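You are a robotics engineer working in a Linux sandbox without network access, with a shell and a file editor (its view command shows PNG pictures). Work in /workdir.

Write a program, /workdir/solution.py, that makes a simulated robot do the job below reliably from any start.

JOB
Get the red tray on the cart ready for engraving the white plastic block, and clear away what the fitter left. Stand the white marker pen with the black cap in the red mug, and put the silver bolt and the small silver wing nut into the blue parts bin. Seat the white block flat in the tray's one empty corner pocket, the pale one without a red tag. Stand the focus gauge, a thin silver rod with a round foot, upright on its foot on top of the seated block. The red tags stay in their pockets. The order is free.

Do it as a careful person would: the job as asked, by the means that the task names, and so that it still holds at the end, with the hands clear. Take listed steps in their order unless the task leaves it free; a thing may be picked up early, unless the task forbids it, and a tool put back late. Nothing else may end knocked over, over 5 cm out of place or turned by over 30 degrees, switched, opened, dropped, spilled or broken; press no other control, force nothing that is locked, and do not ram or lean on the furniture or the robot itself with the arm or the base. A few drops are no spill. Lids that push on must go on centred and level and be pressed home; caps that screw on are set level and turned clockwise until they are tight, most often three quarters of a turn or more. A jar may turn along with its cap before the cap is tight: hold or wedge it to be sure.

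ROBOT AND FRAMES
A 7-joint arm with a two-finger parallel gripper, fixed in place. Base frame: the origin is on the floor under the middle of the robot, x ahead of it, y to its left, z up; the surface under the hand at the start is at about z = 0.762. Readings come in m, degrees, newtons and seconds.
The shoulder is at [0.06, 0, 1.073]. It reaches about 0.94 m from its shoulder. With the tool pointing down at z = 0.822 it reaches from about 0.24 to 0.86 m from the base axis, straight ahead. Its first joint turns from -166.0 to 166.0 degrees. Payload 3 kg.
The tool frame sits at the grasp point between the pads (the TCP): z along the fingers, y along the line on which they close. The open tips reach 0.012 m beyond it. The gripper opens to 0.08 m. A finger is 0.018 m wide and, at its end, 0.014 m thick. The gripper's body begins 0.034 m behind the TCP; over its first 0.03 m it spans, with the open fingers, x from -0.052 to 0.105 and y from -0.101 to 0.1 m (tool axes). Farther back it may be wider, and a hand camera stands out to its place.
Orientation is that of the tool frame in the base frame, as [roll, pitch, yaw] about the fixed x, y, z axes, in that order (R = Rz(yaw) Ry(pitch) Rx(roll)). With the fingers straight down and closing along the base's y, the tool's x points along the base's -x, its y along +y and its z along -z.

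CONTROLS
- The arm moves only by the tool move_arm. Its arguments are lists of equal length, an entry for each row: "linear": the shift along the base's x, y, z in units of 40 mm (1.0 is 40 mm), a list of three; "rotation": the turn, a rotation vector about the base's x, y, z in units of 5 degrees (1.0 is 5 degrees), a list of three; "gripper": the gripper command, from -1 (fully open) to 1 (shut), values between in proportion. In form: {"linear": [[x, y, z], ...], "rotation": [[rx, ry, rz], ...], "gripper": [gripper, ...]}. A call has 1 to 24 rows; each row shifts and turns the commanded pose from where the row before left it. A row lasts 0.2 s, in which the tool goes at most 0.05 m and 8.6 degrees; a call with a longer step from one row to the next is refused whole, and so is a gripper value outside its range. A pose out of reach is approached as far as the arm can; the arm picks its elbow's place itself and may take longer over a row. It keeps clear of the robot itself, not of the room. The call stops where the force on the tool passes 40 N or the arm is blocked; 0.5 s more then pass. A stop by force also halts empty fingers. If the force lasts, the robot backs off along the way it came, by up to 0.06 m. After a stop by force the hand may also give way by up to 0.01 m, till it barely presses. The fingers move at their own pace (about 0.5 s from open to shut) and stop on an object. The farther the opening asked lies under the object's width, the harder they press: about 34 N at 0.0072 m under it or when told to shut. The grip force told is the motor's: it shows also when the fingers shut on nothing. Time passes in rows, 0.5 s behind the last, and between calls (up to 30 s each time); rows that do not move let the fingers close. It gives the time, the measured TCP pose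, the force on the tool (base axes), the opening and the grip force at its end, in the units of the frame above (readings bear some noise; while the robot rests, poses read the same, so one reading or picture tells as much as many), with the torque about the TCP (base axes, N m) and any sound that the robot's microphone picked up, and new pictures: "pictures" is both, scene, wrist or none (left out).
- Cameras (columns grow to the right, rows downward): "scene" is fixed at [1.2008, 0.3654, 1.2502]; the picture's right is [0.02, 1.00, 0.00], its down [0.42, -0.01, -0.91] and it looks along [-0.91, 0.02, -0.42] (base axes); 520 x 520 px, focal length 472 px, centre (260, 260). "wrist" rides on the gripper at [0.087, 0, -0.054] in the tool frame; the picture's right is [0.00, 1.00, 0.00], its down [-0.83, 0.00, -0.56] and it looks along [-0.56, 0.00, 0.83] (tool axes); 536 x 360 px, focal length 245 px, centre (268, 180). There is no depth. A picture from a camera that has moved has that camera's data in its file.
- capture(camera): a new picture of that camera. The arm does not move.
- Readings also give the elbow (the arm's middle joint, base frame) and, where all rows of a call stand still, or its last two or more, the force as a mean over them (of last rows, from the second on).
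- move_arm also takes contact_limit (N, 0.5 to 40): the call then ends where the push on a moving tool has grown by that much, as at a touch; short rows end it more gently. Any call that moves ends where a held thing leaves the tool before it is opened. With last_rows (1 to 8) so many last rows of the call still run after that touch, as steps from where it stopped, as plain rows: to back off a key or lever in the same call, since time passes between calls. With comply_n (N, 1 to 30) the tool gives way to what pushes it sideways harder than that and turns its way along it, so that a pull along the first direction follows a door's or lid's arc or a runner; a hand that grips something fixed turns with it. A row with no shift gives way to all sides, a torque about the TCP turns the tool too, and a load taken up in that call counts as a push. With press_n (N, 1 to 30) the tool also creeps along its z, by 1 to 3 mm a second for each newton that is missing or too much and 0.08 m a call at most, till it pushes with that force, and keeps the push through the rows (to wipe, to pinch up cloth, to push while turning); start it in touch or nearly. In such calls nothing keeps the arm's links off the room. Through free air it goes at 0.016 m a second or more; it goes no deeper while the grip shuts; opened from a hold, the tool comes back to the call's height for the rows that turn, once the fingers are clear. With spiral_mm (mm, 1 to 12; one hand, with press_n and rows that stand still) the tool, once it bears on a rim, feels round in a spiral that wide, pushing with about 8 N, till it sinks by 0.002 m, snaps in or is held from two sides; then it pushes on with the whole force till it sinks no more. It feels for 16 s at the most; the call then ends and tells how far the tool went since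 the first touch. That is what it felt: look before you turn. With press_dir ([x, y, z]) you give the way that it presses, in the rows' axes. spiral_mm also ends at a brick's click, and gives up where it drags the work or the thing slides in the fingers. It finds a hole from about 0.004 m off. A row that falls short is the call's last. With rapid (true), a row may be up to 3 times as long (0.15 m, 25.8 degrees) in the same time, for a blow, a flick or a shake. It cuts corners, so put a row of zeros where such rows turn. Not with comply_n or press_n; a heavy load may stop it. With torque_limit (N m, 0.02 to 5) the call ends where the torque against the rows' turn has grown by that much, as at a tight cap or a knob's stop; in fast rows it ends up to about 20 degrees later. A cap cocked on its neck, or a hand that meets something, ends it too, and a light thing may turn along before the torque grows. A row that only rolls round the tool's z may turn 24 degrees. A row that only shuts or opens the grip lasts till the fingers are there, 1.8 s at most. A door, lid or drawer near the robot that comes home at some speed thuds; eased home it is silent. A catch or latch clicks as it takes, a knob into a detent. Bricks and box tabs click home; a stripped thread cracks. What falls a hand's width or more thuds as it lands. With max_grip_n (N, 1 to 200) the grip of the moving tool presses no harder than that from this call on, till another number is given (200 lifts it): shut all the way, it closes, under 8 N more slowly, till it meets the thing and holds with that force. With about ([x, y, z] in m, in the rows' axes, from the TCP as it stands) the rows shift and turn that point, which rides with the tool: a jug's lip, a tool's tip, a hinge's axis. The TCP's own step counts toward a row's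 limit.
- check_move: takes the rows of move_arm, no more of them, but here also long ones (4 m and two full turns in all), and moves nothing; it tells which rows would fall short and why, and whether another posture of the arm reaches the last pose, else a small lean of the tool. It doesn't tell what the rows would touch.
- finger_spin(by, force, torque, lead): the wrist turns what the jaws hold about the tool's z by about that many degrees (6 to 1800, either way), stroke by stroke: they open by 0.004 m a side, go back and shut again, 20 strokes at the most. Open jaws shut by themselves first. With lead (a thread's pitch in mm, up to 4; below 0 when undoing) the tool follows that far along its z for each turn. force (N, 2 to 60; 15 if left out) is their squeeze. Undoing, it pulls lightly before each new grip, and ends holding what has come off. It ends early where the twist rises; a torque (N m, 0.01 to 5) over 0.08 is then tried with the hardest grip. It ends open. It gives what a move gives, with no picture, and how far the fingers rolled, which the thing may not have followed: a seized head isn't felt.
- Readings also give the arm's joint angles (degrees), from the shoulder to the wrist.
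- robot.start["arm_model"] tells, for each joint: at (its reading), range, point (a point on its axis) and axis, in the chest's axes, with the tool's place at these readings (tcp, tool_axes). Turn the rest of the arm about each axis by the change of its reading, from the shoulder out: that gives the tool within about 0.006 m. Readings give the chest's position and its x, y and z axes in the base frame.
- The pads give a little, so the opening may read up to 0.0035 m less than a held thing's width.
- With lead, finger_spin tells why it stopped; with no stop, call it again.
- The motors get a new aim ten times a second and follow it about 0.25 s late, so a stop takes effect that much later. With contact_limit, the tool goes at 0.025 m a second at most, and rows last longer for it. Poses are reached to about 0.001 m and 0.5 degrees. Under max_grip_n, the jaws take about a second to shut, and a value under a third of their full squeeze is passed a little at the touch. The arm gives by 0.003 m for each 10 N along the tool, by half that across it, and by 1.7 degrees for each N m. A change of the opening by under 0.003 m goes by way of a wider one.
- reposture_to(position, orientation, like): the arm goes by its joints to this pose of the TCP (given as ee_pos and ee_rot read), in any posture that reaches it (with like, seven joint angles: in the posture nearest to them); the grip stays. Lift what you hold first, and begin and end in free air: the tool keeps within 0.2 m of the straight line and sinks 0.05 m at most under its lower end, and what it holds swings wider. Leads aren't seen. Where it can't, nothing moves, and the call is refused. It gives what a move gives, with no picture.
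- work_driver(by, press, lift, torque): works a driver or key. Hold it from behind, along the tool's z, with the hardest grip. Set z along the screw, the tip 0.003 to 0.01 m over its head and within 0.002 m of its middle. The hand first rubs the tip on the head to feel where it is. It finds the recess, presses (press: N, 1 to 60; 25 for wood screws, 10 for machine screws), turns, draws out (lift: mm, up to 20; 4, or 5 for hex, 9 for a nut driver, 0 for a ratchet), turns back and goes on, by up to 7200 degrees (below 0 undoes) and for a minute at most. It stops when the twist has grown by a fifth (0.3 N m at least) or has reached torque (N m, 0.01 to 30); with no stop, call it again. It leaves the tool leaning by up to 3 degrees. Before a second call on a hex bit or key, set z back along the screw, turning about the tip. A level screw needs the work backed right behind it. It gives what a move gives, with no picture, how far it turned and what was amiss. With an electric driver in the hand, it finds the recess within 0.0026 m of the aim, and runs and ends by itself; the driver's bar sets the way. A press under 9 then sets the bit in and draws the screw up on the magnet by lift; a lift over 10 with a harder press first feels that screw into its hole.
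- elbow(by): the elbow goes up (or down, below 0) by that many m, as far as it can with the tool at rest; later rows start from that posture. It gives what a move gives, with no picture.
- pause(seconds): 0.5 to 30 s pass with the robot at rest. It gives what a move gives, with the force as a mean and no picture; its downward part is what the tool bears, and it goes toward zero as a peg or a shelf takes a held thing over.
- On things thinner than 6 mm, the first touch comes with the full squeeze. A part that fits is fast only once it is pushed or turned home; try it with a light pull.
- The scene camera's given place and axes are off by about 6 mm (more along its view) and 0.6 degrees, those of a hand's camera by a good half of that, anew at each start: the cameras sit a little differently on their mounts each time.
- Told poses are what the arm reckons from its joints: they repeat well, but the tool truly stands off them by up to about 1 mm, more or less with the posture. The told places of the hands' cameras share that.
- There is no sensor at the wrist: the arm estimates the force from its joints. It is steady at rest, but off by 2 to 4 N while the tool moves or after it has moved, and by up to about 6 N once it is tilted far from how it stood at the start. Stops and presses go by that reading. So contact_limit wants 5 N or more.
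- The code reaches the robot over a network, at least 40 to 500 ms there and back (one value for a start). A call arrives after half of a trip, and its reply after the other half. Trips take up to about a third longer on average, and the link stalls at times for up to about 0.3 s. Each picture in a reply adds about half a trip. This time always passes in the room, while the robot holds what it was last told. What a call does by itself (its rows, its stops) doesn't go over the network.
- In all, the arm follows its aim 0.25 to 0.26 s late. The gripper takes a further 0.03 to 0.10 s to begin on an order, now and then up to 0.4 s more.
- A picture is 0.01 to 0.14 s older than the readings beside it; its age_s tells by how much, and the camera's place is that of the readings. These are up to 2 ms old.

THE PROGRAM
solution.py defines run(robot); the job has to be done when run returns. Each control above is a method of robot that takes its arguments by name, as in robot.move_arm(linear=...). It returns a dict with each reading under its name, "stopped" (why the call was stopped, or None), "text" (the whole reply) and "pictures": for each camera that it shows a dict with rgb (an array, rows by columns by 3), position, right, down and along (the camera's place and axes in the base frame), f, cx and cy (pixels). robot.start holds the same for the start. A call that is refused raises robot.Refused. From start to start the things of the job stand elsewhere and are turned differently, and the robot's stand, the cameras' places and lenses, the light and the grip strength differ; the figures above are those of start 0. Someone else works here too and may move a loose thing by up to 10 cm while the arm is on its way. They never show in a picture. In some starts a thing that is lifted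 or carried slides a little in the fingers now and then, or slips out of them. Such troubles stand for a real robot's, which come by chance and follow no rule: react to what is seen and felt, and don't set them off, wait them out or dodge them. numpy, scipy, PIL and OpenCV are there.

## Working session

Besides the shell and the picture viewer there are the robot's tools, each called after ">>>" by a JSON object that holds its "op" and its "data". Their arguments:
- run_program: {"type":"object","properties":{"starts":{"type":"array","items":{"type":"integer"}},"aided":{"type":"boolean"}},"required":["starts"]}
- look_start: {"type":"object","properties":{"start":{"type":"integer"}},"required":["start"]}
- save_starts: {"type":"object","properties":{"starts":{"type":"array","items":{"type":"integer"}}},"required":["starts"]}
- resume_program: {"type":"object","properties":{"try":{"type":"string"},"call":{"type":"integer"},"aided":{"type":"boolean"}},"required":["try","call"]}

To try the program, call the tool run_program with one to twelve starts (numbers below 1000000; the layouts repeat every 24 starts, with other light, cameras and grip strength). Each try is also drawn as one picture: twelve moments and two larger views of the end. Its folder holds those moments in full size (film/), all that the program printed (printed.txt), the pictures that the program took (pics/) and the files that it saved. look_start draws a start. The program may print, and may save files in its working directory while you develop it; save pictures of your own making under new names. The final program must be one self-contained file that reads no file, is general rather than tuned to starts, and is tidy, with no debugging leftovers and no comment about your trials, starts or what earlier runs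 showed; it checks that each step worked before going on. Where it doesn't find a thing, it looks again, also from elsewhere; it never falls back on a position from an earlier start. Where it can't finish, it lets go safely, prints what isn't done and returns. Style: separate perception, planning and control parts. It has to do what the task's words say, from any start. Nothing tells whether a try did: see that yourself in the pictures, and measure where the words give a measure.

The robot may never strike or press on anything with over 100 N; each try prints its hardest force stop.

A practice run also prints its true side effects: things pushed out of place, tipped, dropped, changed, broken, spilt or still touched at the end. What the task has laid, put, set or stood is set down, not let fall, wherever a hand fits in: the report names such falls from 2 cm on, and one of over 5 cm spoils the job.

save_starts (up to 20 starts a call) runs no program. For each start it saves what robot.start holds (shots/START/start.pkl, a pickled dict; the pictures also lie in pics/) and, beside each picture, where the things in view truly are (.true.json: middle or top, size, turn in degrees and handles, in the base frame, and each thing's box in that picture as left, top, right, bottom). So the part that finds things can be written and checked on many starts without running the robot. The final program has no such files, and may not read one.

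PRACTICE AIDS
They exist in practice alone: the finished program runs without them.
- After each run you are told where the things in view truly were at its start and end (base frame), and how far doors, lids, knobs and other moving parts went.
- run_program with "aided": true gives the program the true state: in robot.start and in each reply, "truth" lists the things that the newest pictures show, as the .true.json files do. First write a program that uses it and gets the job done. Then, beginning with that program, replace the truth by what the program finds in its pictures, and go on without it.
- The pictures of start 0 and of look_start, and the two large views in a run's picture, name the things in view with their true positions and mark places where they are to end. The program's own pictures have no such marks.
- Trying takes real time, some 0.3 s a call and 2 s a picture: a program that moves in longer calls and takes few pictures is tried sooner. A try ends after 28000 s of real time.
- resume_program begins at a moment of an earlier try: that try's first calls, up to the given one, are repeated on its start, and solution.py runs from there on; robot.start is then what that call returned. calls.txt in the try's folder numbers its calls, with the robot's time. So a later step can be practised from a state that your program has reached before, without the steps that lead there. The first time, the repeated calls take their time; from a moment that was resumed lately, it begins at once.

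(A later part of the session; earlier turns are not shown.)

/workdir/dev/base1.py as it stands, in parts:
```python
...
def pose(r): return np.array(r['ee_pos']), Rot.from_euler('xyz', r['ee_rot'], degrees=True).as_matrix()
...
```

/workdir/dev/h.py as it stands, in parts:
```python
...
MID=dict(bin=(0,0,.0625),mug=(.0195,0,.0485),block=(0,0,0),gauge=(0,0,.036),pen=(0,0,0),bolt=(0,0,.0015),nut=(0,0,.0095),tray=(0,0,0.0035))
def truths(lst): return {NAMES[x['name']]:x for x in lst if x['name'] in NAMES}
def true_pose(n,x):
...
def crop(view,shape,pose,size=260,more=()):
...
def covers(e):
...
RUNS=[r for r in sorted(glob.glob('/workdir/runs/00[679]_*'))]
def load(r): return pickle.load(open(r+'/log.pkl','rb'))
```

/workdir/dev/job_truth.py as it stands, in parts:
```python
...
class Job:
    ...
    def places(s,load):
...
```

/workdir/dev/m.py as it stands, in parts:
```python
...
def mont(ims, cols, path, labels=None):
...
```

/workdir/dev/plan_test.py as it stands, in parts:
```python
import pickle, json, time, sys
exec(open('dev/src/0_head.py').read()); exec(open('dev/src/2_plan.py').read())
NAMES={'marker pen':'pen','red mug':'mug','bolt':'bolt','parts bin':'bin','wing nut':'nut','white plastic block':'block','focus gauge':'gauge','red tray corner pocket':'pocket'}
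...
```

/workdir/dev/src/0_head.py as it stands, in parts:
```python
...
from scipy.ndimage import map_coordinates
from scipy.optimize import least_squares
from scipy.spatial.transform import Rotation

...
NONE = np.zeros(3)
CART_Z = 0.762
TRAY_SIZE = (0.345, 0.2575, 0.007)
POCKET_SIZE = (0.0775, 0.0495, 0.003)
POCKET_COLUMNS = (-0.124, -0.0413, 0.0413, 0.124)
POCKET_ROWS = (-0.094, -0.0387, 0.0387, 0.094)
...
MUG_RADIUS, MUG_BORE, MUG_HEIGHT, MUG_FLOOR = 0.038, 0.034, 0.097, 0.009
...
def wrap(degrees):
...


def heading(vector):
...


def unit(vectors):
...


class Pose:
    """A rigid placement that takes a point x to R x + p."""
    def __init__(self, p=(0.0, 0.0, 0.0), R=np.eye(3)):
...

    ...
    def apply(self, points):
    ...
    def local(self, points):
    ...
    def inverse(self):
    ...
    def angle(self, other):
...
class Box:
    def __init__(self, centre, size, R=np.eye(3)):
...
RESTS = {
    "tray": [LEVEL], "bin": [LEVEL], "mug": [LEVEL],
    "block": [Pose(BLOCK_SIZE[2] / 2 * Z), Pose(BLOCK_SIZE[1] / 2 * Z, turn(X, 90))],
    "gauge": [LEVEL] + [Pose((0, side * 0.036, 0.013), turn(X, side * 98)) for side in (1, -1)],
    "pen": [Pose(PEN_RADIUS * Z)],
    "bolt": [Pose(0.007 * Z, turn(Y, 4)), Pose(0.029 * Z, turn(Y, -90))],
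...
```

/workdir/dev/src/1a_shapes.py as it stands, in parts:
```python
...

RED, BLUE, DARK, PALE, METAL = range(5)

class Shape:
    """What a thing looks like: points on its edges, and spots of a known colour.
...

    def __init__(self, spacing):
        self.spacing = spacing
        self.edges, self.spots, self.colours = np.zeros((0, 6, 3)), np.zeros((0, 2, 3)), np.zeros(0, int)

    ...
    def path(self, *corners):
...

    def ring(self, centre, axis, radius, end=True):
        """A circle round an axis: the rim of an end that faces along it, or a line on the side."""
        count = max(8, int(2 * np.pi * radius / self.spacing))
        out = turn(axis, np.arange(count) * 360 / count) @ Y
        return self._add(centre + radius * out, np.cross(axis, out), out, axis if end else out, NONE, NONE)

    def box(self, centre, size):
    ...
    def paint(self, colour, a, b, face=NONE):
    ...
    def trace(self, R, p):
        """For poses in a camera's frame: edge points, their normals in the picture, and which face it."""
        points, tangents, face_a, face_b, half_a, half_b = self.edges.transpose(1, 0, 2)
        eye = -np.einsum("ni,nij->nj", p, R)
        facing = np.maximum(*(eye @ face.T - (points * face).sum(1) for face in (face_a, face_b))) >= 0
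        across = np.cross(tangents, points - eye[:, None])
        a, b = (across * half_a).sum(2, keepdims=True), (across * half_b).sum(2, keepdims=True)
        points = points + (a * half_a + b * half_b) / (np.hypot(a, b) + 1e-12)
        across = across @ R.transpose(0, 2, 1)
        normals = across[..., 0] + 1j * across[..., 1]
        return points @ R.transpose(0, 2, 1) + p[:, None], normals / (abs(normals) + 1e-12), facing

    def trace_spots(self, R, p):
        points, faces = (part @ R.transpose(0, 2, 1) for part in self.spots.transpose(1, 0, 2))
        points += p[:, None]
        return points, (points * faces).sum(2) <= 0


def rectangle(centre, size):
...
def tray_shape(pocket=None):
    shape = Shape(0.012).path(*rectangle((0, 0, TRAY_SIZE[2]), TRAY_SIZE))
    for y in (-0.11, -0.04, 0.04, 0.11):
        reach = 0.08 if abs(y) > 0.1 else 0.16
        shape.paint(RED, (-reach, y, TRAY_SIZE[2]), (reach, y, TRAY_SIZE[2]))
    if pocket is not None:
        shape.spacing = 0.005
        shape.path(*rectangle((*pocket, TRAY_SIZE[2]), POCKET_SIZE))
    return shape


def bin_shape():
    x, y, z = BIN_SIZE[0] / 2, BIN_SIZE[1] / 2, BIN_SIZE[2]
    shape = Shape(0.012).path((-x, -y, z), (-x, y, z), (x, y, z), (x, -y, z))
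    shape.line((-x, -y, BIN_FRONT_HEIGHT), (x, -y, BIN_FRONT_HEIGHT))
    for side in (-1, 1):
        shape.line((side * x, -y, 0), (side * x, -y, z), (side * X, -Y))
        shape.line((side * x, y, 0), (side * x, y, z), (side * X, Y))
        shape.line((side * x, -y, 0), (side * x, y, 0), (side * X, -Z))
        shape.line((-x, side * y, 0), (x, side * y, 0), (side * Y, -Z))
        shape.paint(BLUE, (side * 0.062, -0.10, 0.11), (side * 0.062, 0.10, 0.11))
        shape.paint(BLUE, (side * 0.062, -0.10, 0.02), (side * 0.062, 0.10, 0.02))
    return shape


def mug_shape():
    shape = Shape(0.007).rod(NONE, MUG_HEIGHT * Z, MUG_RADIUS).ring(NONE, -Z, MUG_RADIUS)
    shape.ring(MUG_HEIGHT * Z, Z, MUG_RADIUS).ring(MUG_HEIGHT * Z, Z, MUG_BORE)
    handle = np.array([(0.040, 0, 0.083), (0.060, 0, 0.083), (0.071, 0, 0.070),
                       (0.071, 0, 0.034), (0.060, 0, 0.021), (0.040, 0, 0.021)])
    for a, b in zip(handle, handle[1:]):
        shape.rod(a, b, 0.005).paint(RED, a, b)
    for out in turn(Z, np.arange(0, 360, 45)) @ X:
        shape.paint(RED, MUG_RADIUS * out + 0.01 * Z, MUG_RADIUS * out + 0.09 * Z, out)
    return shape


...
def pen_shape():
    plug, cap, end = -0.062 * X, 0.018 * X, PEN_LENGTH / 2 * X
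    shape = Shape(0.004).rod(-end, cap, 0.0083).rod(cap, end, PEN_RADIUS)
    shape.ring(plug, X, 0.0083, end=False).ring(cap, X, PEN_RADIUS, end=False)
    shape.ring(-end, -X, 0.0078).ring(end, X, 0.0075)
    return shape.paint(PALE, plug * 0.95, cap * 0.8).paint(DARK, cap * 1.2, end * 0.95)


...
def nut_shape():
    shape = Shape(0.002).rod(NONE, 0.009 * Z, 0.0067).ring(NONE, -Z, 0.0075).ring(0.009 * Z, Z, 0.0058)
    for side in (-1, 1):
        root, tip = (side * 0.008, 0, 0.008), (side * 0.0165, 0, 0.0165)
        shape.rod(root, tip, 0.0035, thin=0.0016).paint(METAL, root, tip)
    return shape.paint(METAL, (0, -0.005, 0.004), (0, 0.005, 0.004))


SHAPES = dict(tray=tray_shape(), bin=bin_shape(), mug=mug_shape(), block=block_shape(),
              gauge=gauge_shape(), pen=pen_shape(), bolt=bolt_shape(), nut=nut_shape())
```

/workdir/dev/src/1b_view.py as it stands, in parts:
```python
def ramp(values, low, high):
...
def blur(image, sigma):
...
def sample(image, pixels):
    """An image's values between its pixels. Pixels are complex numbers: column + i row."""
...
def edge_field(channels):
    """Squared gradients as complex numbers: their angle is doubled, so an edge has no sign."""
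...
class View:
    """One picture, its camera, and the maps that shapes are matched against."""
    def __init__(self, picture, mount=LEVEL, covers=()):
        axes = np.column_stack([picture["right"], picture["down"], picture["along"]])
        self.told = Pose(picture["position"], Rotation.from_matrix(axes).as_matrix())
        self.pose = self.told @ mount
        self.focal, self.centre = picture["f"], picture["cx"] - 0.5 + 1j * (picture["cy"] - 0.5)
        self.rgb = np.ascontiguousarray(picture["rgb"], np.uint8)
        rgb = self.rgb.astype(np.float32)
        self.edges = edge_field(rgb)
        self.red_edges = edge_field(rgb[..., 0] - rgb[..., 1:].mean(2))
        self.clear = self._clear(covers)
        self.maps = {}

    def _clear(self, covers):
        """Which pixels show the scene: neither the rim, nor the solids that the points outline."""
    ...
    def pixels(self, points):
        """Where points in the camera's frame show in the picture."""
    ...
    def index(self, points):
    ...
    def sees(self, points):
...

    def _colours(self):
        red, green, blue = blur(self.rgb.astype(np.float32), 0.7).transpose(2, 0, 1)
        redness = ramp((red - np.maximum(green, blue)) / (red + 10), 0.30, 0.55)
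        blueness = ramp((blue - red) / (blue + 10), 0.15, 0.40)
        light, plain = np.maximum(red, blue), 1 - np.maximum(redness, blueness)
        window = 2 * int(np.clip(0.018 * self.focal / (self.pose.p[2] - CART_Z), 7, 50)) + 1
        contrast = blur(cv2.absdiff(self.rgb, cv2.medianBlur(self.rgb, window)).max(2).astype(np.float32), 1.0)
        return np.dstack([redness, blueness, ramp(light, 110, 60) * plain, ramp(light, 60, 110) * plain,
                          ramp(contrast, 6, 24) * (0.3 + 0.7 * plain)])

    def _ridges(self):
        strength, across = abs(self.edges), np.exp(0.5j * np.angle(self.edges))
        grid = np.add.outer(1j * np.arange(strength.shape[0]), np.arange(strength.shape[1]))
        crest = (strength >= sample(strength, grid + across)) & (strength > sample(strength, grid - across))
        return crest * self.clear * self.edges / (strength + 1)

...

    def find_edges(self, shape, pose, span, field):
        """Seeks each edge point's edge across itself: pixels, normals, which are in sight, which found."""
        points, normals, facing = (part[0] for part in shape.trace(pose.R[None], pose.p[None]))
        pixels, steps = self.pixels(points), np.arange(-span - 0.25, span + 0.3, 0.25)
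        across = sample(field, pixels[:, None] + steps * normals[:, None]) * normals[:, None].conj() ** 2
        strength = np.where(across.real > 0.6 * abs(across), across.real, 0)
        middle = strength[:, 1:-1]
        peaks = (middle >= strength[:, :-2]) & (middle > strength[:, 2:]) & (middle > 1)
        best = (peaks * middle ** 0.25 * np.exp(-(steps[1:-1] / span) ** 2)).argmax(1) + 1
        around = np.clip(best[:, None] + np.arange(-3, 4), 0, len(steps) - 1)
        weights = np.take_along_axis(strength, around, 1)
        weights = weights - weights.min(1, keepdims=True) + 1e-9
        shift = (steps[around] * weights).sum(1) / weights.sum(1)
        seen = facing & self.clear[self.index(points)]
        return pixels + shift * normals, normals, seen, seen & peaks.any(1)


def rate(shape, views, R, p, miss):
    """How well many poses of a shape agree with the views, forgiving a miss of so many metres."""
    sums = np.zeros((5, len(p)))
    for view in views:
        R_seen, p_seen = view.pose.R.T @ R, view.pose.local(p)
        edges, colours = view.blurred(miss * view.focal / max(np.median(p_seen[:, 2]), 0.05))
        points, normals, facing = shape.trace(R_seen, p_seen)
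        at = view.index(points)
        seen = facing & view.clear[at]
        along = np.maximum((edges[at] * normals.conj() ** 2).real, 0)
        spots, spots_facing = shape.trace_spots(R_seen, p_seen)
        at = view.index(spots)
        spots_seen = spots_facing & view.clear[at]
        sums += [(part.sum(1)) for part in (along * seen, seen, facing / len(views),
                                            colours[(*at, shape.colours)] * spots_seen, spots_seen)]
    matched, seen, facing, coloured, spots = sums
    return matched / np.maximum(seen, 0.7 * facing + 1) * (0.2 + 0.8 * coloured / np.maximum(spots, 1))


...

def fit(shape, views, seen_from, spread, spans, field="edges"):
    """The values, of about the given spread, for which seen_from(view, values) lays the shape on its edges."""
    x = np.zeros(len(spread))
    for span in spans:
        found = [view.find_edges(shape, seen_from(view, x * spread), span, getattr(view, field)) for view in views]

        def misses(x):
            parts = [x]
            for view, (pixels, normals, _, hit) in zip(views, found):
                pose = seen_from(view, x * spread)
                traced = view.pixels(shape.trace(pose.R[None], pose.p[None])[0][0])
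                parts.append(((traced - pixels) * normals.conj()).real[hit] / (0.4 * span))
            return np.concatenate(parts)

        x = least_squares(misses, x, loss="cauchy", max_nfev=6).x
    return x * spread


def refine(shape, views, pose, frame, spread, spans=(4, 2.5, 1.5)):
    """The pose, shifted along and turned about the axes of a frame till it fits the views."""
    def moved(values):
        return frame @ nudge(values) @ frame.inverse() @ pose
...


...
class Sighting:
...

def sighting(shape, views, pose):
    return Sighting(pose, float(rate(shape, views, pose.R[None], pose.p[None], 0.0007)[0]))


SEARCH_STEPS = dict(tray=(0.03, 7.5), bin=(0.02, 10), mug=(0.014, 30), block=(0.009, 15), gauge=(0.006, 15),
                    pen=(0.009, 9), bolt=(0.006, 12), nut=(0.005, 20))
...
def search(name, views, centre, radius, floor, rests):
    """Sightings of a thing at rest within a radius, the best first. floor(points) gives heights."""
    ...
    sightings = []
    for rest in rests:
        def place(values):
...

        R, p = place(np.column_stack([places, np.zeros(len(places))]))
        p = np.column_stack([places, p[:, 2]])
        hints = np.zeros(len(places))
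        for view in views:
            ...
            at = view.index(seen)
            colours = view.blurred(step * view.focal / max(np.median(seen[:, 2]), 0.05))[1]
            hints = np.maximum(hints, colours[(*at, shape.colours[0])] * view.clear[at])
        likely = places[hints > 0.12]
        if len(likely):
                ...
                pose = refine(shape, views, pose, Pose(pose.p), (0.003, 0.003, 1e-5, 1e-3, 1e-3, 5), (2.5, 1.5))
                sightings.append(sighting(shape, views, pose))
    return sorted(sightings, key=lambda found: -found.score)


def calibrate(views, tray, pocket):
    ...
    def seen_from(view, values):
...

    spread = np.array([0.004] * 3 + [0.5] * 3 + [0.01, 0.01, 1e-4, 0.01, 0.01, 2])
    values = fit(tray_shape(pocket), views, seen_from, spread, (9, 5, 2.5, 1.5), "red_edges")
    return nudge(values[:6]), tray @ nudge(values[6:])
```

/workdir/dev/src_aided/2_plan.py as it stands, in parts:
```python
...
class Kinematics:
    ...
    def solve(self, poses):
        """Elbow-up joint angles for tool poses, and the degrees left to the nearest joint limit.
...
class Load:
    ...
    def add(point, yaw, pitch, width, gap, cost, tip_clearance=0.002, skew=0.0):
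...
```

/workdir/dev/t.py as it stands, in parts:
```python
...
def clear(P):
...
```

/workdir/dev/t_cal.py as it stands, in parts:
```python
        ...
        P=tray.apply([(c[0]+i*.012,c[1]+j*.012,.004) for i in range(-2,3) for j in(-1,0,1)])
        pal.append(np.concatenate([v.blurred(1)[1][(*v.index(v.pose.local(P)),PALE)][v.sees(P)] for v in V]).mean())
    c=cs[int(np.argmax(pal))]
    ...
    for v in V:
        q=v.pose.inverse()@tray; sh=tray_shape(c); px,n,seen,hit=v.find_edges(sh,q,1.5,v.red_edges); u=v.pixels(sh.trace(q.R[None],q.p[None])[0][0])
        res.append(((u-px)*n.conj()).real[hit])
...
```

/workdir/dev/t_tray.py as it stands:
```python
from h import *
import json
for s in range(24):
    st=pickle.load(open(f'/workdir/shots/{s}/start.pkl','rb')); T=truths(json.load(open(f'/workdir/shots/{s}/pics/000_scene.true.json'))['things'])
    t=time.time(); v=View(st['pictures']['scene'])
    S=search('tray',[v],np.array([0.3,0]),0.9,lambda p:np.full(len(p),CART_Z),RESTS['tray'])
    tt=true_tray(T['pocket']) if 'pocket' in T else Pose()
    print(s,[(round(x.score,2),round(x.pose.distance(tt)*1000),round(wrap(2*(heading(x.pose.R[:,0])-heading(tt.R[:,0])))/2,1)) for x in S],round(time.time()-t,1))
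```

```bash
cd /workdir/dev && python - <<'E'
s=open('src/1b_view.py').read()
a=s.index('def fit('); b=s.index('def refine(')
s=s[:a]+'''def fit(shape, views, seen_from, spread, spans):
    """The values, of about the given spread, for which seen_from(view, values) lays a shape on its edges."""
    x, probes = np.zeros(len(spread)), np.vstack([np.zeros(len(spread)), 0.01 * np.eye(len(spread))])
    for span in np.repeat(spans, 2):
        misses = []
        for view in views:
            poses = [seen_from(view, values) for values in (x + probes) * spread]
            edges, normals, found = view.find_edges(shape, poses[0], span)
            points = shape.trace(np.array([pose.R for pose in poses]), np.array([pose.p for pose in poses]))[0]
            misses.append(((view.pixels(points) - edges) * normals.conj()).real[:, found] / (0.4 * span))
        misses = np.hstack(misses)
        slopes, step = (misses[1:] - misses[0]) / 0.01, np.zeros(len(x))
        for _ in range(4):
            weighted = slopes / (1 + (misses[0] + step @ slopes) ** 2)
            step = -np.linalg.solve(weighted @ slopes.T + np.eye(len(x)), weighted @ misses[0] + x)
        x += step
    return x * spread


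'''+s[b:]
s=s.replace('def find_edges(self, shape, pose, span, field):','def find_edges(self, shape, pose, span):')
s=s.replace("pixels, normals, which are in sight, which found.","gives pixels, normals and which were found.")
s=s.replace("across = sample(field, pixels","across = sample(self.edges[shape.edge_kind], pixels")
s=s.replace("""        seen = facing & self.clear[self.index(points)]
        return pixels + shift * normals, normals, seen, seen & peaks.any(1)""","""        return pixels + shift * normals, normals, facing & self.clear[self.index(points)] & peaks.any(1)""")
s=s.replace("""        self.edges = edge_field(rgb)
        self.red_edges = edge_field(rgb[..., 0] - rgb[..., 1:].mean(2))
""","""        self.edges = dict(any=edge_field(rgb), red=edge_field(rgb[..., 0] - rgb[..., 1:].mean(2)))
""")
a=s.index('    def _ridges'); b=s.index('    def find_edges')
s=s[:a]+'''    def _ridges(self, kind):
        strength, across = abs(self.edges[kind]), np.exp(0.5j * np.angle(self.edges[kind]))
        grid = np.add.outer(1j * np.arange(strength.shape[0]), np.arange(strength.shape[1]))
        crest = (strength >= sample(strength, grid + across)) & (strength > sample(strength, grid - across))
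        return crest * self.clear * self.edges[kind] / (strength + 1)

    def blurred(self, kind, miss, points):
        """Edge and colour maps that forgive a miss of so many metres at points in the camera's frame."""
        if kind not in self.maps:
            self.maps[kind] = self._ridges(kind), self._colours()
        sigma = 2 ** int(np.clip(np.log2(1.4 * miss * self.focal / max(np.median(points[:, 2]), 0.05)), 0, 4))
        if (kind, sigma) not in self.maps:
            ridges, colours = self.maps[kind]
            near = blur(ridges, sigma) * sigma * np.sqrt(2 * np.pi)
            self.maps[kind, sigma] = (near / np.maximum(abs(near), 1)).astype(np.complex64), blur(colours, sigma / 2)
        return self.maps[kind, sigma]

'''+s[b:]
s=s.replace("view.blurred(miss * view.focal / max(np.median(p_seen[:, 2]), 0.05))","view.blurred(shape.edge_kind, miss, p_seen)")
s=s.replace("view.blurred(step * view.focal / max(np.median(seen[:, 2]), 0.05))[1]","view.blurred(shape.edge_kind, step, seen)[1]")
s=s.replace(', "red_edges")',')')
s=s.replace("ramp(contrast, 6, 24) * (0.3 + 0.7 * plain)])","ramp(contrast, 6, 24) * (0.3 + 0.7 * plain), plain])")
s=s.replace('''def sighting(shape, views, pose):
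    return Sighting(pose, float(rate(shape, views, pose.R[None], pose.p[None], 0.0007)[0]))
''','''def sighting(name, views, pose):
    return Sighting(pose, float(rate(SHAPES[name], views, pose.R[None], pose.p[None], SEARCH_STEPS[name][0] / 8)[0]))
''').replace("sighting(shape, views, pose))","sighting(name, views, pose))")
s=s.replace('''        R, p = place(np.column_stack([places, np.zeros(len(places))]))
        p = np.column_stack([places, p[:, 2]])
''','''        p = np.column_stack([places, floor(places) + rest.p[2]])
''')
open('src/1b_view.py','w').write(s)
s=open('src/1a_shapes.py').read()
s=s.replace("RED, BLUE, DARK, PALE, METAL = range(5)","RED, BLUE, DARK, PALE, METAL, PLAIN = range(6)")
s=s.replace("""    def __init__(self, spacing):
        self.spacing = spacing""","""    def __init__(self, spacing, edge_kind="any"):
        self.spacing, self.edge_kind = spacing, edge_kind""")
s=s.replace("Shape(0.012).path(*rectangle((0, 0, TRAY_SIZE[2]), TRAY_SIZE))",'Shape(0.012, "red").path(*rectangle((0, 0, TRAY_SIZE[2]), TRAY_SIZE))')
s=s.replace("""    if pocket is not None:
        shape.spacing""","""    border = rectangle(NONE, np.add(TRAY_SIZE, 0.04))
    for a, b in zip(border, border[1:]):
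        shape.paint(PLAIN, a, b)
    if pocket is not None:
        shape.spacing""")
open('src/1a_shapes.py','w').write(s)
s=open('src/0_head.py').read()
s=s.replace("from scipy.optimize import least_squares\n","")
open('src/0_head.py','w').write(s)
s=open('t_cal.py').read()
s=s.replace("v.blurred(1)[1]","v.blurred('any',0.001,v.pose.local(P))[1]").replace("px,n,seen,hit=v.find_edges(sh,q,1.5,v.red_edges)","px,n,hit=v.find_edges(sh,q,1.5)")
open('t_cal.py','w').write(s)
E
python t_cal.py; python t_tray.py | sed 's/np.float64//g' | cut -c1-50 | paste - -
```

```text
/006_start0 [0.8  0.56 0.49] [0.03 1.   0.01 0.22] [ 0.9  0.1 -0. ] [-1.5  0.6  3.9] [0.64 0.1  0.12] 725 0.17 1.3
006_start23 [0.79 0.54 0.49] [0.07 1.   0.   0.24] [ 0.5 -0.7  0. ] [-1.3  1.5  0.6] [-0.58  0.09  0.18] 739 0.16 1.1
/007_start1 [0.73 0.49 0.42] [0.01 1.   0.01 0.22] [ 0.7 -0.8  0.1] [ 3.8 -2.8 -5.6] [ 0.25  0.06 -0.12] 733 0.16 1.1
/007_start2 [0.88 0.54 0.51] [0.03 1.   0.02 0.24] [0.2 0.6 0. ] [ 0.4 -0.1 -2.4] [0.04 0.01 0.19] 729 0.29 1.1
/007_start3 [0.76 0.5  0.46] [0.08 1.   0.01 0.23] [-0.8  0.1  0.1] [-1.  -1.5  2.2] [ 0.   -0.51 -0.16] 732 0.2 1.1
/007_start4 [0.81 0.53 0.51] [0.07 1.   0.02 0.21] [-0.1 -0.1  0.1] [ 1.4 -2.4  2.9] [ 0.19 -0.09 -0.06] 786 0.28 1.0
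/007_start5 [0.81 0.52 0.43] [0.1  1.   0.01 0.23] [-0.1  0.1  0.1] [ 4.2 -1.9 -2.1] [-0.26 -0.2   0.17] 729 0.2 1.0
/007_start6 [0.72 0.46 0.46] [0.07 1.   0.02 0.21] [ 0.2 -0.9  0.1] [-3.4 -2.4  6.7] [-0.19 -0.16  0.06] 734 0.33 1.0
009_start10 [0.71 0.46 0.44] [0.08 1.   0.02 0.2 ] [-1.  -0.7  0.1] [ 4.8 -1.2 -2.2] [-0.01  0.05  0.11] 765 0.21 1.0
009_start11 [0.83 0.5  0.49] [0.06 1.   0.   0.25] [ 0.8 -1.2  0.1] [ 0.5 -1.7  1.2] [ 0.14  0.32 -0.24] 726 0.22 1.0
009_start12 [0.63 0.45 0.43] [0.1  1.   0.08 0.26] [ 0.1 -0.6  0.1] [-4.2  2.3 -4.7] [-0.23 -0.09  0.28] 782 0.23 1.0
009_start13 [0.88 0.57 0.55] [0.04 1.   0.01 0.2 ] [-0.6  0.4  0.1] [-0.7  0.3  1.1] [-0.3   0.23 -0.09] 778 0.29 1.0
009_start14 [0.82 0.56 0.53] [0.08 1.   0.02 0.23] [ 0.3 -0.1  0.1] [-1.4  1.1  0.2] [-0.1   0.24 -0.17] 763 0.18 1.0
/009_start7 [0.78 0.54 0.44] [0.1  1.   0.01 0.25] [-0.2 -0.5  0.1] [ 1.2  0.2 -4.1] [ 0.02 -0.01 -0.06] 734 0.27 1.0
/009_start8 [0.78 0.55 0.51] [0.06 1.   0.   0.23] [-0.5 -0.7  0.1] [-0.3 -0.9  4.8] [ 0.3  -0.49 -0.37] 736 0.16 1.0
/009_start9 [0.6  0.5  0.39] [0.06 0.97 0.03 0.18] [-0.6  0.5  0. ] [-3.6  1.1 -9.5] [0.25 0.41 0.18] 763 0.18 1.0
0 [(0.78, 38, (0.5)), (0.47, 90, (89.5)), (0.44, 4	1 [(0.65, 14, (-0.2)), (0.45, 79, (-89.9)), (0.43,
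2 [(0.74, 12, (-0.4)), (0.58, 49, (-0.9)), (0.45, 	3 [(0.81, 11, (0.1)), (0.61, 98, (-0.3)), (0.59, 5
4 [(0.76, 17, (0.2)), (0.53, 77, (85.8)), (0.53, 7	5 [(0.78, 5, (-0.4)), (0.56, 65, (89.4)), (0.55, 6
6 [(0.74, 13, (0.4)), (0.59, 59, (0.4)), (0.52, 71	7 [(0.67, 25, (-0.1)), (0.56, 47, (0.2)), (0.53, 2
8 [(0.76, 41, (1.0)), (0.59, 103, (1.3)), (0.55, 8	9 [(0.85, 39, (-0.1)), (0.53, 96, (88.9)), (0.51, 
10 [(0.78, 18, (1.1)), (0.57, 52, (0.8)), (0.52, 5	11 [(0.9, 6, (0.8)), (0.62, 90, (-0.3)), (0.56, 63
12 [(0.89, 13, (0.3)), (0.52, 77, (0.6)), (0.49, 6	13 [(0.76, 16, (-0.4)), (0.48, 54, (-1.2)), (0.4, 
14 [(0.87, 10, (-0.0)), (0.55, 68, (0.0)), (0.42, 	15 [(0.7, 30, (1.3)), (0.52, 59, (0.1)), (0.44, 12
16 [(0.77, 21, (1.0)), (0.51, 86, (1.1)), (0.47, 9	17 [(0.74, 19, (0.2)), (0.52, 57, (90.0)), (0.51, 
18 [(0.89, 4, (0.7)), (0.59, 66, (-0.1)), (0.5, 53	19 [(0.89, 3, (0.7)), (0.57, 61, (-89.1)), (0.56, 
20 [(0.7, 18, (0.3)), (0.59, 58, (-3.6)), (0.49, 3	21 [(0.79, 5, (0.9)), (0.61, 53, (-2.4)), (0.47, 9
22 [(0.88, 10, (1.1)), (0.56, 61, (0.3)), (0.46, 1	23 [(0.84, 21, (1.7)), (0.6, 50, (-2.2)), (0.49, 1
```

```bash
cd /workdir/dev && cat >> h.py <<'E'
def setup(r):
    m,t,c=pickle.load(open('/workdir/dev/cal.pkl','rb'))[r]; m=Pose(*m); tray=Pose(*t)
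    def floor(p):
        l=tray.local(np.column_stack([p[:,:2],np.zeros(len(p))])); return CART_Z+TRAY_SIZE[2]*(abs(l[:,:2])<np.array(TRAY_SIZE[:2])/2).all(1)
    return m,tray,floor
E
cat > t_things.py <<'E'
from h import *
n=sys.argv[1]; tags=sys.argv[2].split(','); rng=np.random.default_rng(0); rows=[]; ims=[]; lab=[]
for r in RUNS:
    L=load(r); m,tray,floor=setup(r)
    for i,e in enumerate(L):
        T=truths(e['truth'])
        if e['camera']!='wrist' or n not in T or not any(e['tag']==t or e['tag']==t+' '+n for t in tags) or T[n]['tilt']>3 or T[n]['foot_top_z'][0]>0.771: continue
        P=true_pose(n,T[n]); v=View(e['picture'],m,covers(e))
        if v.sees(P.apply(SHAPES[n].edges[:,0])).mean()<0.75: continue
        t=time.time(); S=search(n,[v],P.p+np.append(rng.uniform(-.04,.04,2),0),0.12,floor,RESTS[n][:1] if len(sys.argv)<4 else RESTS[n]); t=time.time()-t
        tol={'bin':.015,'mug':.01}.get(n,.006)
        err=lambda s:np.linalg.norm((s.pose.p-P.p)[:2])
        good=[s for s in S if err(s)<tol]; bad=[s for s in S if err(s)>=3*tol]
        g=good[0] if good else Sighting(P,0); b=bad[0] if bad else Sighting(P,0)
        dy=wrap(heading(g.pose.R[:,0])-heading(P.R[:,0])); dy=wrap(2*dy)/2 if n in('block','nut') else dy
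        rows.append((g.score,b.score,err(g)*1000,abs(dy),t,not(S and err(S[0])<tol),*(P.local(g.pose.p)*1000)[:2],dy))
        ims.append(crop(v,SHAPES[n],g.pose,200,((SHAPES[n],S[0].pose,(255,255,0)),) if S and S[0] is not g else ())); lab.append(f"{r.split('start')[1]}/{i} {g.score:.2f} {b.score:.2f} {dy:.0f}")
R=np.array(rows); q=lambda a:np.quantile(a,[0,.1,.5,.9,1]).round(2)
print(n,len(R),'wrong',int(R[:,5].sum()),'good',q(R[:,0]),'bad',q(R[:,1]),'err',q(R[:,2])[2:],'yaw',q(R[:,3])[2:],'bias',np.median(R[:,6:],0).round(1),'t',R[:,4].mean().round(2))
o=list(np.argsort(R[:,0]-R[:,1])[:6])+list(np.argsort(-R[:,3])[:1])+list(np.argsort(-R[:,0])[:1])
mont([ims[k] for k in o],8,f'/workdir/dev/w_{n}.png',[lab[k] for k in o])
E
cat > all.sh <<'E'
# usage: all.sh tags names...
t=$1; shift
printf '%s\n' "$@" | xargs -P2 -I{} python t_things.py {} $t $ALLRESTS
python - "$@" <<'F'
import cv2,sys,numpy as np
cv2.imwrite('a.png',np.vstack([cv2.imread(f'w_{n}.png') for n in sys.argv[1:]]))
F
E
export OMP_NUM_THREADS=1 OPENBLAS_NUM_THREADS=1; time bash all.sh survey,calib bin mug block gauge pen bolt nut
```

```text
mug 29 wrong 9 good [0.   0.   0.25 0.43 0.51] bad [0.   0.   0.   0.08 0.17] err [2.83 4.93 6.66] yaw [  0.89  82.71 163.13] bias [0. 0. 0.] t 0.11
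bin 19 wrong 0 good [0.48 0.6  0.77 0.93 0.94] bad [0.   0.   0.   0.48 0.59] err [1.71 4.39 8.32] yaw [  0.31   1.99 179.48] bias [-0.4 -0.5 -0.1] t 0.22
gauge 57 wrong 6 good [0.   0.34 0.53 0.61 0.67] bad [0.   0.   0.   0.   0.45] err [1.99 3.64 5.75] yaw [  9.48 139.42 170.26] bias [-0.1  0.   0.5] t 0.17
block 69 wrong 0 good [0.46 0.59 0.7  0.78 0.83] bad [0.   0.   0.41 0.51 0.6 ] err [0.91 2.   4.15] yaw [0.36 0.78 1.38] bias [-0.  -0.1 -0.1] t 0.18
pen 75 wrong 1 good [0.48 0.57 0.64 0.69 0.71] bad [0.   0.   0.38 0.51 0.6 ] err [1.64 2.87 3.55] yaw [0.54 0.85 1.95] bias [ 0.8  1.1 -0.4] t 0.29
bolt 92 wrong 22 good [0.   0.35 0.43 0.53 0.62] bad [0.   0.   0.34 0.47 0.52] err [1.93 5.11 5.99] yaw [  1.26   9.75 177.94] bias [0.8 0.8 1. ] t 0.26
nut 71 wrong 39 good [0.   0.   0.32 0.43 0.48] bad [0.   0.   0.34 0.53 0.6 ] err [0.32 2.56 5.09] yaw [ 1.37 16.37 88.4 ] bias [0. 0. 0.] t 0.19
real	0m58.388s
user	1m42.611s
sys	0m1.748s
```

View /workdir/dev/a.png

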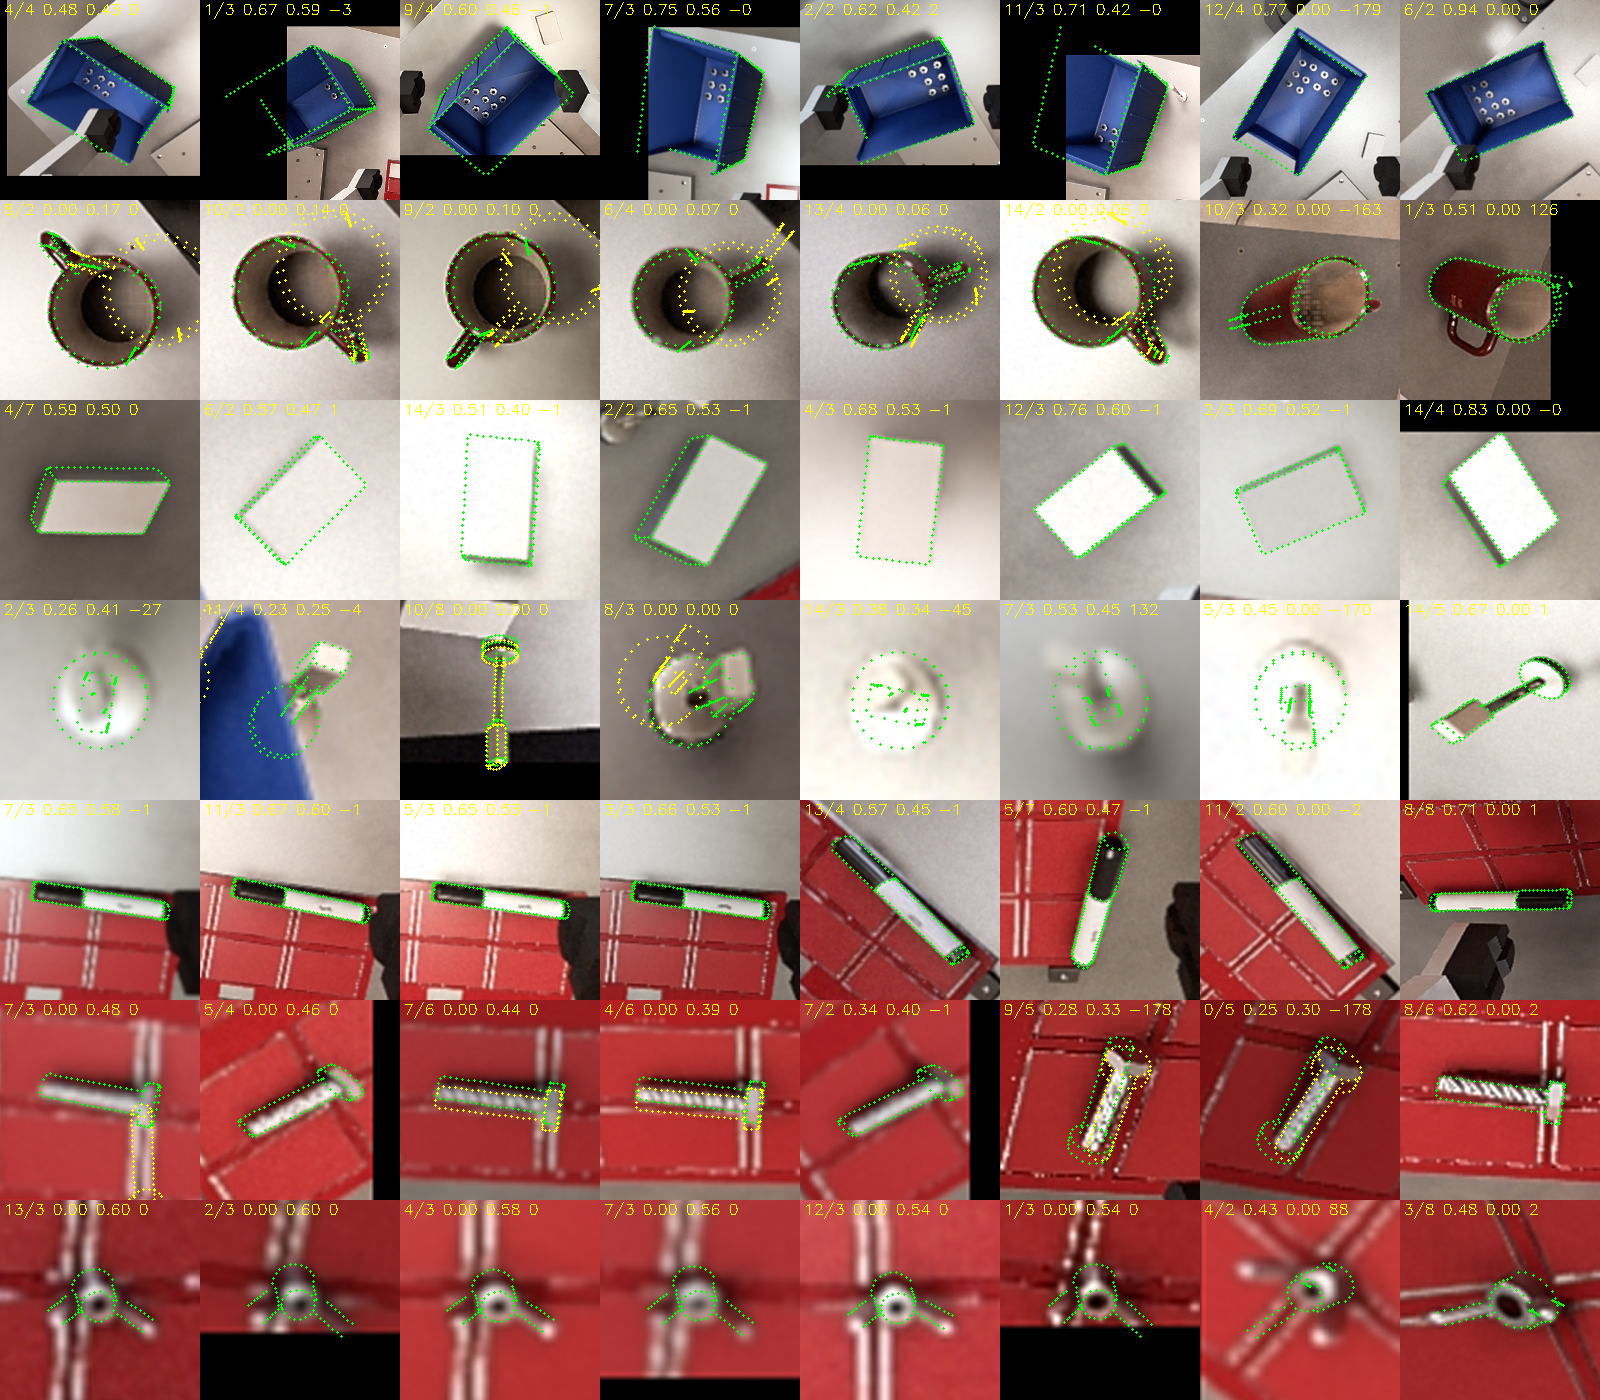

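```bash
cd /workdir/dev && python - <<'E'
s=open('src/1a_shapes.py').read()
s=s.replace('''        """For poses in a camera's frame: edge points, their normals in the picture, and which face it."""''','''        """For poses in a camera's frame: edge points, their normals in the picture, and weights.

        A weight is zero where the edge is turned away, and small where it is seen end on.
        """''')
s=s.replace("across = np.cross(tangents, points - eye[:, None])","across = np.cross(tangents, unit(points - eye[:, None]))")
s=s.replace("normals / (abs(normals) + 1e-12), facing","normals / (abs(normals) + 1e-12), facing * abs(normals)")
s=s.replace("return points, (points * faces).sum(2) <= 0","return points, np.where(faces.any(2), np.maximum(-(unit(points) * faces).sum(2), 0), 1)")
s=s.replace('''.ring(0.009 * Z, Z, 0.0058)
''','''.ring(0.009 * Z, Z, 0.0058)
    shape.ring(NONE, -Z, 0.0033, faces="end").ring(0.009 * Z, Z, 0.0033, faces="end")
''')
s=s.replace('''    def ring(self, centre, axis, radius, end=True):
        """A circle round an axis: the rim of an end that faces along it, or a line on the side."""''','''    def ring(self, centre, axis, radius, faces="both"):
        """A circle round an axis, drawn on a part's "side", on its "end", or where "both" meet."""''')
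s=s.replace("out, axis if end else out, NONE, NONE)","""
                         axis if faces == "end" else out, out if faces == "side" else axis, NONE, NONE)""").replace("np.cross(axis, out), \n","np.cross(axis, out),\n")
s=s.replace("end=False",'faces="side"')
s=s.replace('''def bin_shape():''','''def tray_lines():
    """The gaps round the tags and the two windows, which shine like metal."""
    shape = Shape(0.001)
    for x, y in product(POCKET_COLUMNS, POCKET_ROWS):
        shape.path(*rectangle((x, y, TRAY_SIZE[2] - 0.0005), np.subtract(POCKET_SIZE, 0.0015)))
    return shape


def bin_shape():''')
s=s.replace('''    return shape


def mug_shape''','''    return shape


def mug_shape''')
s=s.replace("""        shape.paint(RED, MUG_RADIUS * out + 0.01 * Z, MUG_RADIUS * out + 0.09 * Z, out)
""","""        shape.paint(RED, MUG_RADIUS * out + 0.01 * Z, MUG_RADIUS * out + 0.09 * Z, out)
    shape.paint(PLAIN, (-0.025, 0, MUG_HEIGHT), (0.025, 0, MUG_HEIGHT), Z)
""")
open('src/1a_shapes.py','w').write(s)
s=open('src/1b_view.py').read()
s=s.replace("facing & self.clear[self.index(points)] & peaks.any(1)","(weights > 0.2) & self.clear[self.index(points)] & peaks.any(1)")
s=s.replace("points, normals, facing = (part[0]","points, normals, weights = (part[0]")
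s=s.replace("""        weights = np.take_along_axis(strength, around, 1)
        weights = weights - weights.min(1, keepdims=True) + 1e-9
        shift = (steps[around] * weights).sum(1) / weights.sum(1)""","""        crest = np.take_along_axis(strength, around, 1)
        crest = crest - crest.min(1, keepdims=True) + 1e-9
        shift = (steps[around] * crest).sum(1) / crest.sum(1)""")
s=s.replace("seen = facing & view.clear[at]","seen = facing * view.clear[at]").replace("spots_facing & view.clear[at]","spots_facing * view.clear[at]")
s=s.replace("""        self.clear = self._clear(covers)
        self.maps = {}
""","""        self.clear = self._clear(covers)
        self.tray, self.maps = None, {}
""")
s=s.replace('''    def _colours(self):''','''    def _tray_lines(self):
        """A field like that of the edges, of about unit strength where the tray's gaps show."""
        field = np.zeros(self.clear.shape, complex)
        if self.tray is not None:
            pose = self.pose.inverse() @ self.tray
            points, normals, _ = TRAY_LINES.trace(pose.R[None], pose.p[None])
            field[self.index(points)] = normals ** 2
            field = blur(field, 1.2 + 0.0005 * self.focal / np.linalg.norm(pose.p)) * 9
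        return field / np.maximum(abs(field), 1)

    def _colours(self):''')
s=s.replace("return crest * self.clear * self.edges[kind] / (strength + 1)","""expected = np.maximum((self._tray_lines() * across.conj() ** 2).real, 0)
        return crest * self.clear * (1 - 0.85 * expected) * self.edges[kind] / (strength + 1)""")
s=s.replace("ramp(contrast, 6, 24) * (0.3 + 0.7 * plain), plain])","ramp(contrast, 6, 24) * (0.3 + 0.7 * plain) * (1 - 0.5 * abs(self._tray_lines())), plain])")
s=s.replace("likely = places[hints > 0.12]","likely = places[(hints > 0.08) | (step > 0.01)]")
open('src/1b_view.py','w').write(s)
s=open('src/1a_shapes.py').read()
s+="TRAY_LINES = tray_lines()\n"
open('src/1a_shapes.py','w').write(s)
s=open('h.py').read()
s=s.replace("u[F]","u[F>0]")
open('h.py','w').write(s)
s=open('t_things.py').read()
s=s.replace("v=View(e['picture'],m,covers(e))","v=View(e['picture'],m,covers(e)); v.tray=tray")
open('t_things.py','w').write(s)
E
export OMP_NUM_THREADS=1 OPENBLAS_NUM_THREADS=1; bash all.sh survey,calib bin mug gauge bolt nut;  bash all.sh high,low block gauge pen bolt nut
```

```text
bin 19 wrong 0 good [0.48 0.61 0.77 0.93 0.94] bad [0.   0.   0.   0.56 0.61] err [1.63 4.39 8.32] yaw [  0.33   1.99 179.48] bias [-0.3 -0.5 -0.1] t 0.31
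mug 29 wrong 0 good [0.25 0.29 0.38 0.51 0.55] bad [0. 0. 0. 0. 0.] err [2.57 4.97 6.6 ] yaw [  1.33 125.59 163.13] bias [-0.1  0.  -0. ] t 0.25
gauge 57 wrong 2 good [0.   0.36 0.52 0.61 0.66] bad [0.   0.   0.   0.   0.18] err [1.86 3.51 4.73] yaw [  7.08 120.97 150.98] bias [ 0.   0.  -0.7] t 0.22
bolt 92 wrong 46 good [0.   0.   0.23 0.4  0.45] bad [0.   0.   0.21 0.31 0.39] err [1.5  4.14 5.8 ] yaw [  0.94   4.88 175.66] bias [0.6 0.  0.2] t 0.31
nut 71 wrong 39 good [0.   0.   0.2  0.31 0.36] bad [0.   0.   0.2  0.28 0.36] err [0.43 1.64 4.07] yaw [ 1.41  5.14 70.  ] bias [0. 0. 0.] t 0.26
gauge 24 wrong 2 good [0.   0.4  0.58 0.65 0.7 ] bad [0.  0.  0.  0.  0.3] err [1.02 1.85 2.4 ] yaw [  3.96   7.75 175.81] bias [ 0.8 -0.  -0.6] t 0.25
block 26 wrong 2 good [0.   0.75 0.88 0.93 0.95] bad [0.   0.   0.42 0.55 0.58] err [0.8  1.53 2.25] yaw [0.21 0.53 0.66] bias [ 0.3 -0.3 -0. ] t 0.28
pen 26 wrong 4 good [0.   0.5  0.69 0.79 0.82] bad [0.   0.   0.51 0.57 0.61] err [1.66 2.81 4.35] yaw [  0.1    1.51 179.84] bias [0.3 1.6 0.1] t 0.51
bolt 36 wrong 3 good [0.   0.31 0.35 0.39 0.42] bad [0.   0.   0.   0.26 0.58] err [1.54 2.73 3.75] yaw [  1.69 177.49 179.62] bias [0.2 0.7 1.3] t 0.36
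nut 34 wrong 2 good [0.   0.28 0.34 0.46 0.76] bad [0.   0.   0.22 0.27 0.32] err [0.61 1.06 1.3 ] yaw [ 2.37  6.76 85.65] bias [ 0.1 -0.2 -1.3] t 0.36
```

View /workdir/dev/a.png

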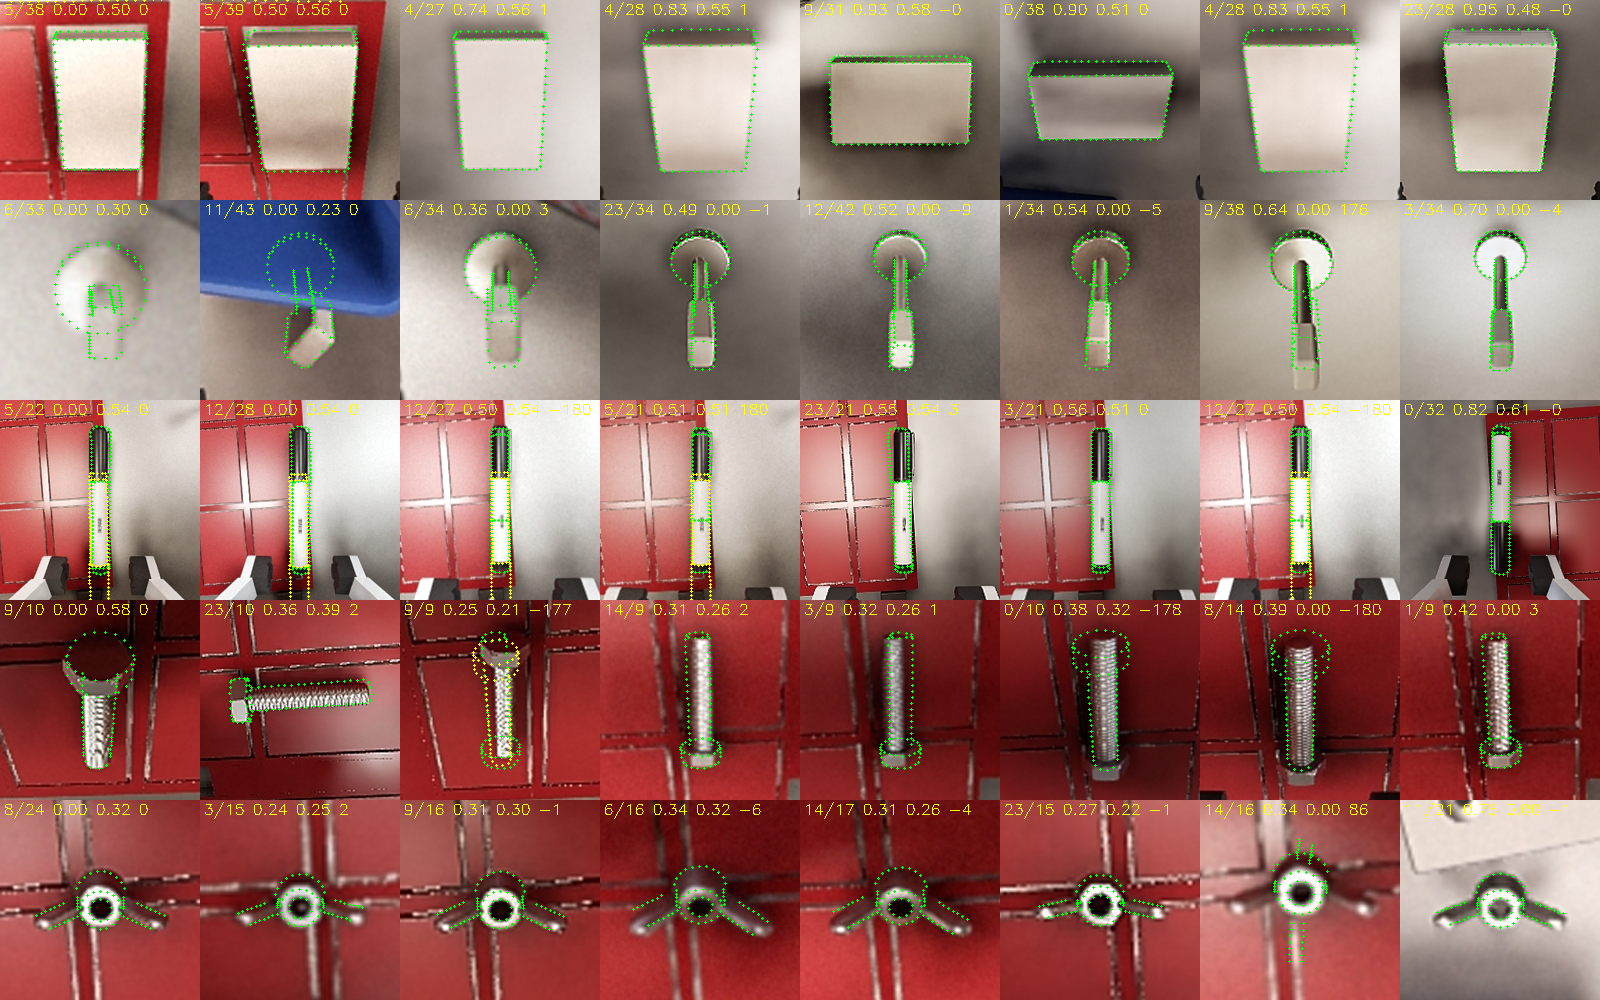

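```bash
cd /workdir/dev && cat > t_maps.py <<'E'
from h import *
rows=[]
cases=[('007_start1',9,'bolt'),('009_start9',10,'bolt'),('007_start4',6,'bolt'),('009_start8',24,'nut'),('007_start6',16,'nut'),('009_start14',16,'nut'),('007_start3',5,'nut'),('009_start14',20,'nut'),('009_start8',30,'nut'),('007_start6',33,'gauge')]
cols=[]
for r,i,n in cases:
    r='/workdir/runs/'+r; L=load(r); m,tray,floor=setup(r); e=L[i]; P=true_pose(n,truths(e['truth'])[n]); v=View(e['picture'],m,covers(e)); v.tray=tray
    u=v.pixels(v.pose.local(P.apply(MID[n]))); h=int(0.045*v.focal/v.pose.local(P.p)[2])
    def c(a): return cv2.resize(cv2.getRectSubPix(np.ascontiguousarray(np.clip(a,0,255).astype(np.uint8)),(2*h,2*h),(u.real,u.imag)),(160,160),interpolation=cv2.INTER_NEAREST)
    def ang(z): return cv2.cvtColor(np.dstack([(np.angle(z)/np.pi*90)%180,np.full(z.shape,255),np.minimum(abs(z),1)*255]).astype(np.uint8),cv2.COLOR_HSV2RGB)
    rgb=blur(v.rgb.astype(np.float32),.5); sat=(rgb[...,0]-rgb[...,1:].mean(2))/(rgb[...,0]+10)
    cols.append([c(v.rgb),c(ang(v._ridges('any'))),c(v._colours()[...,METAL]*255),c(255-sat*300)])
mont([c[k] for k in range(4) for c in cols],len(cols),'a.png')
E
python t_maps.py
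```

```text
(no output)
```

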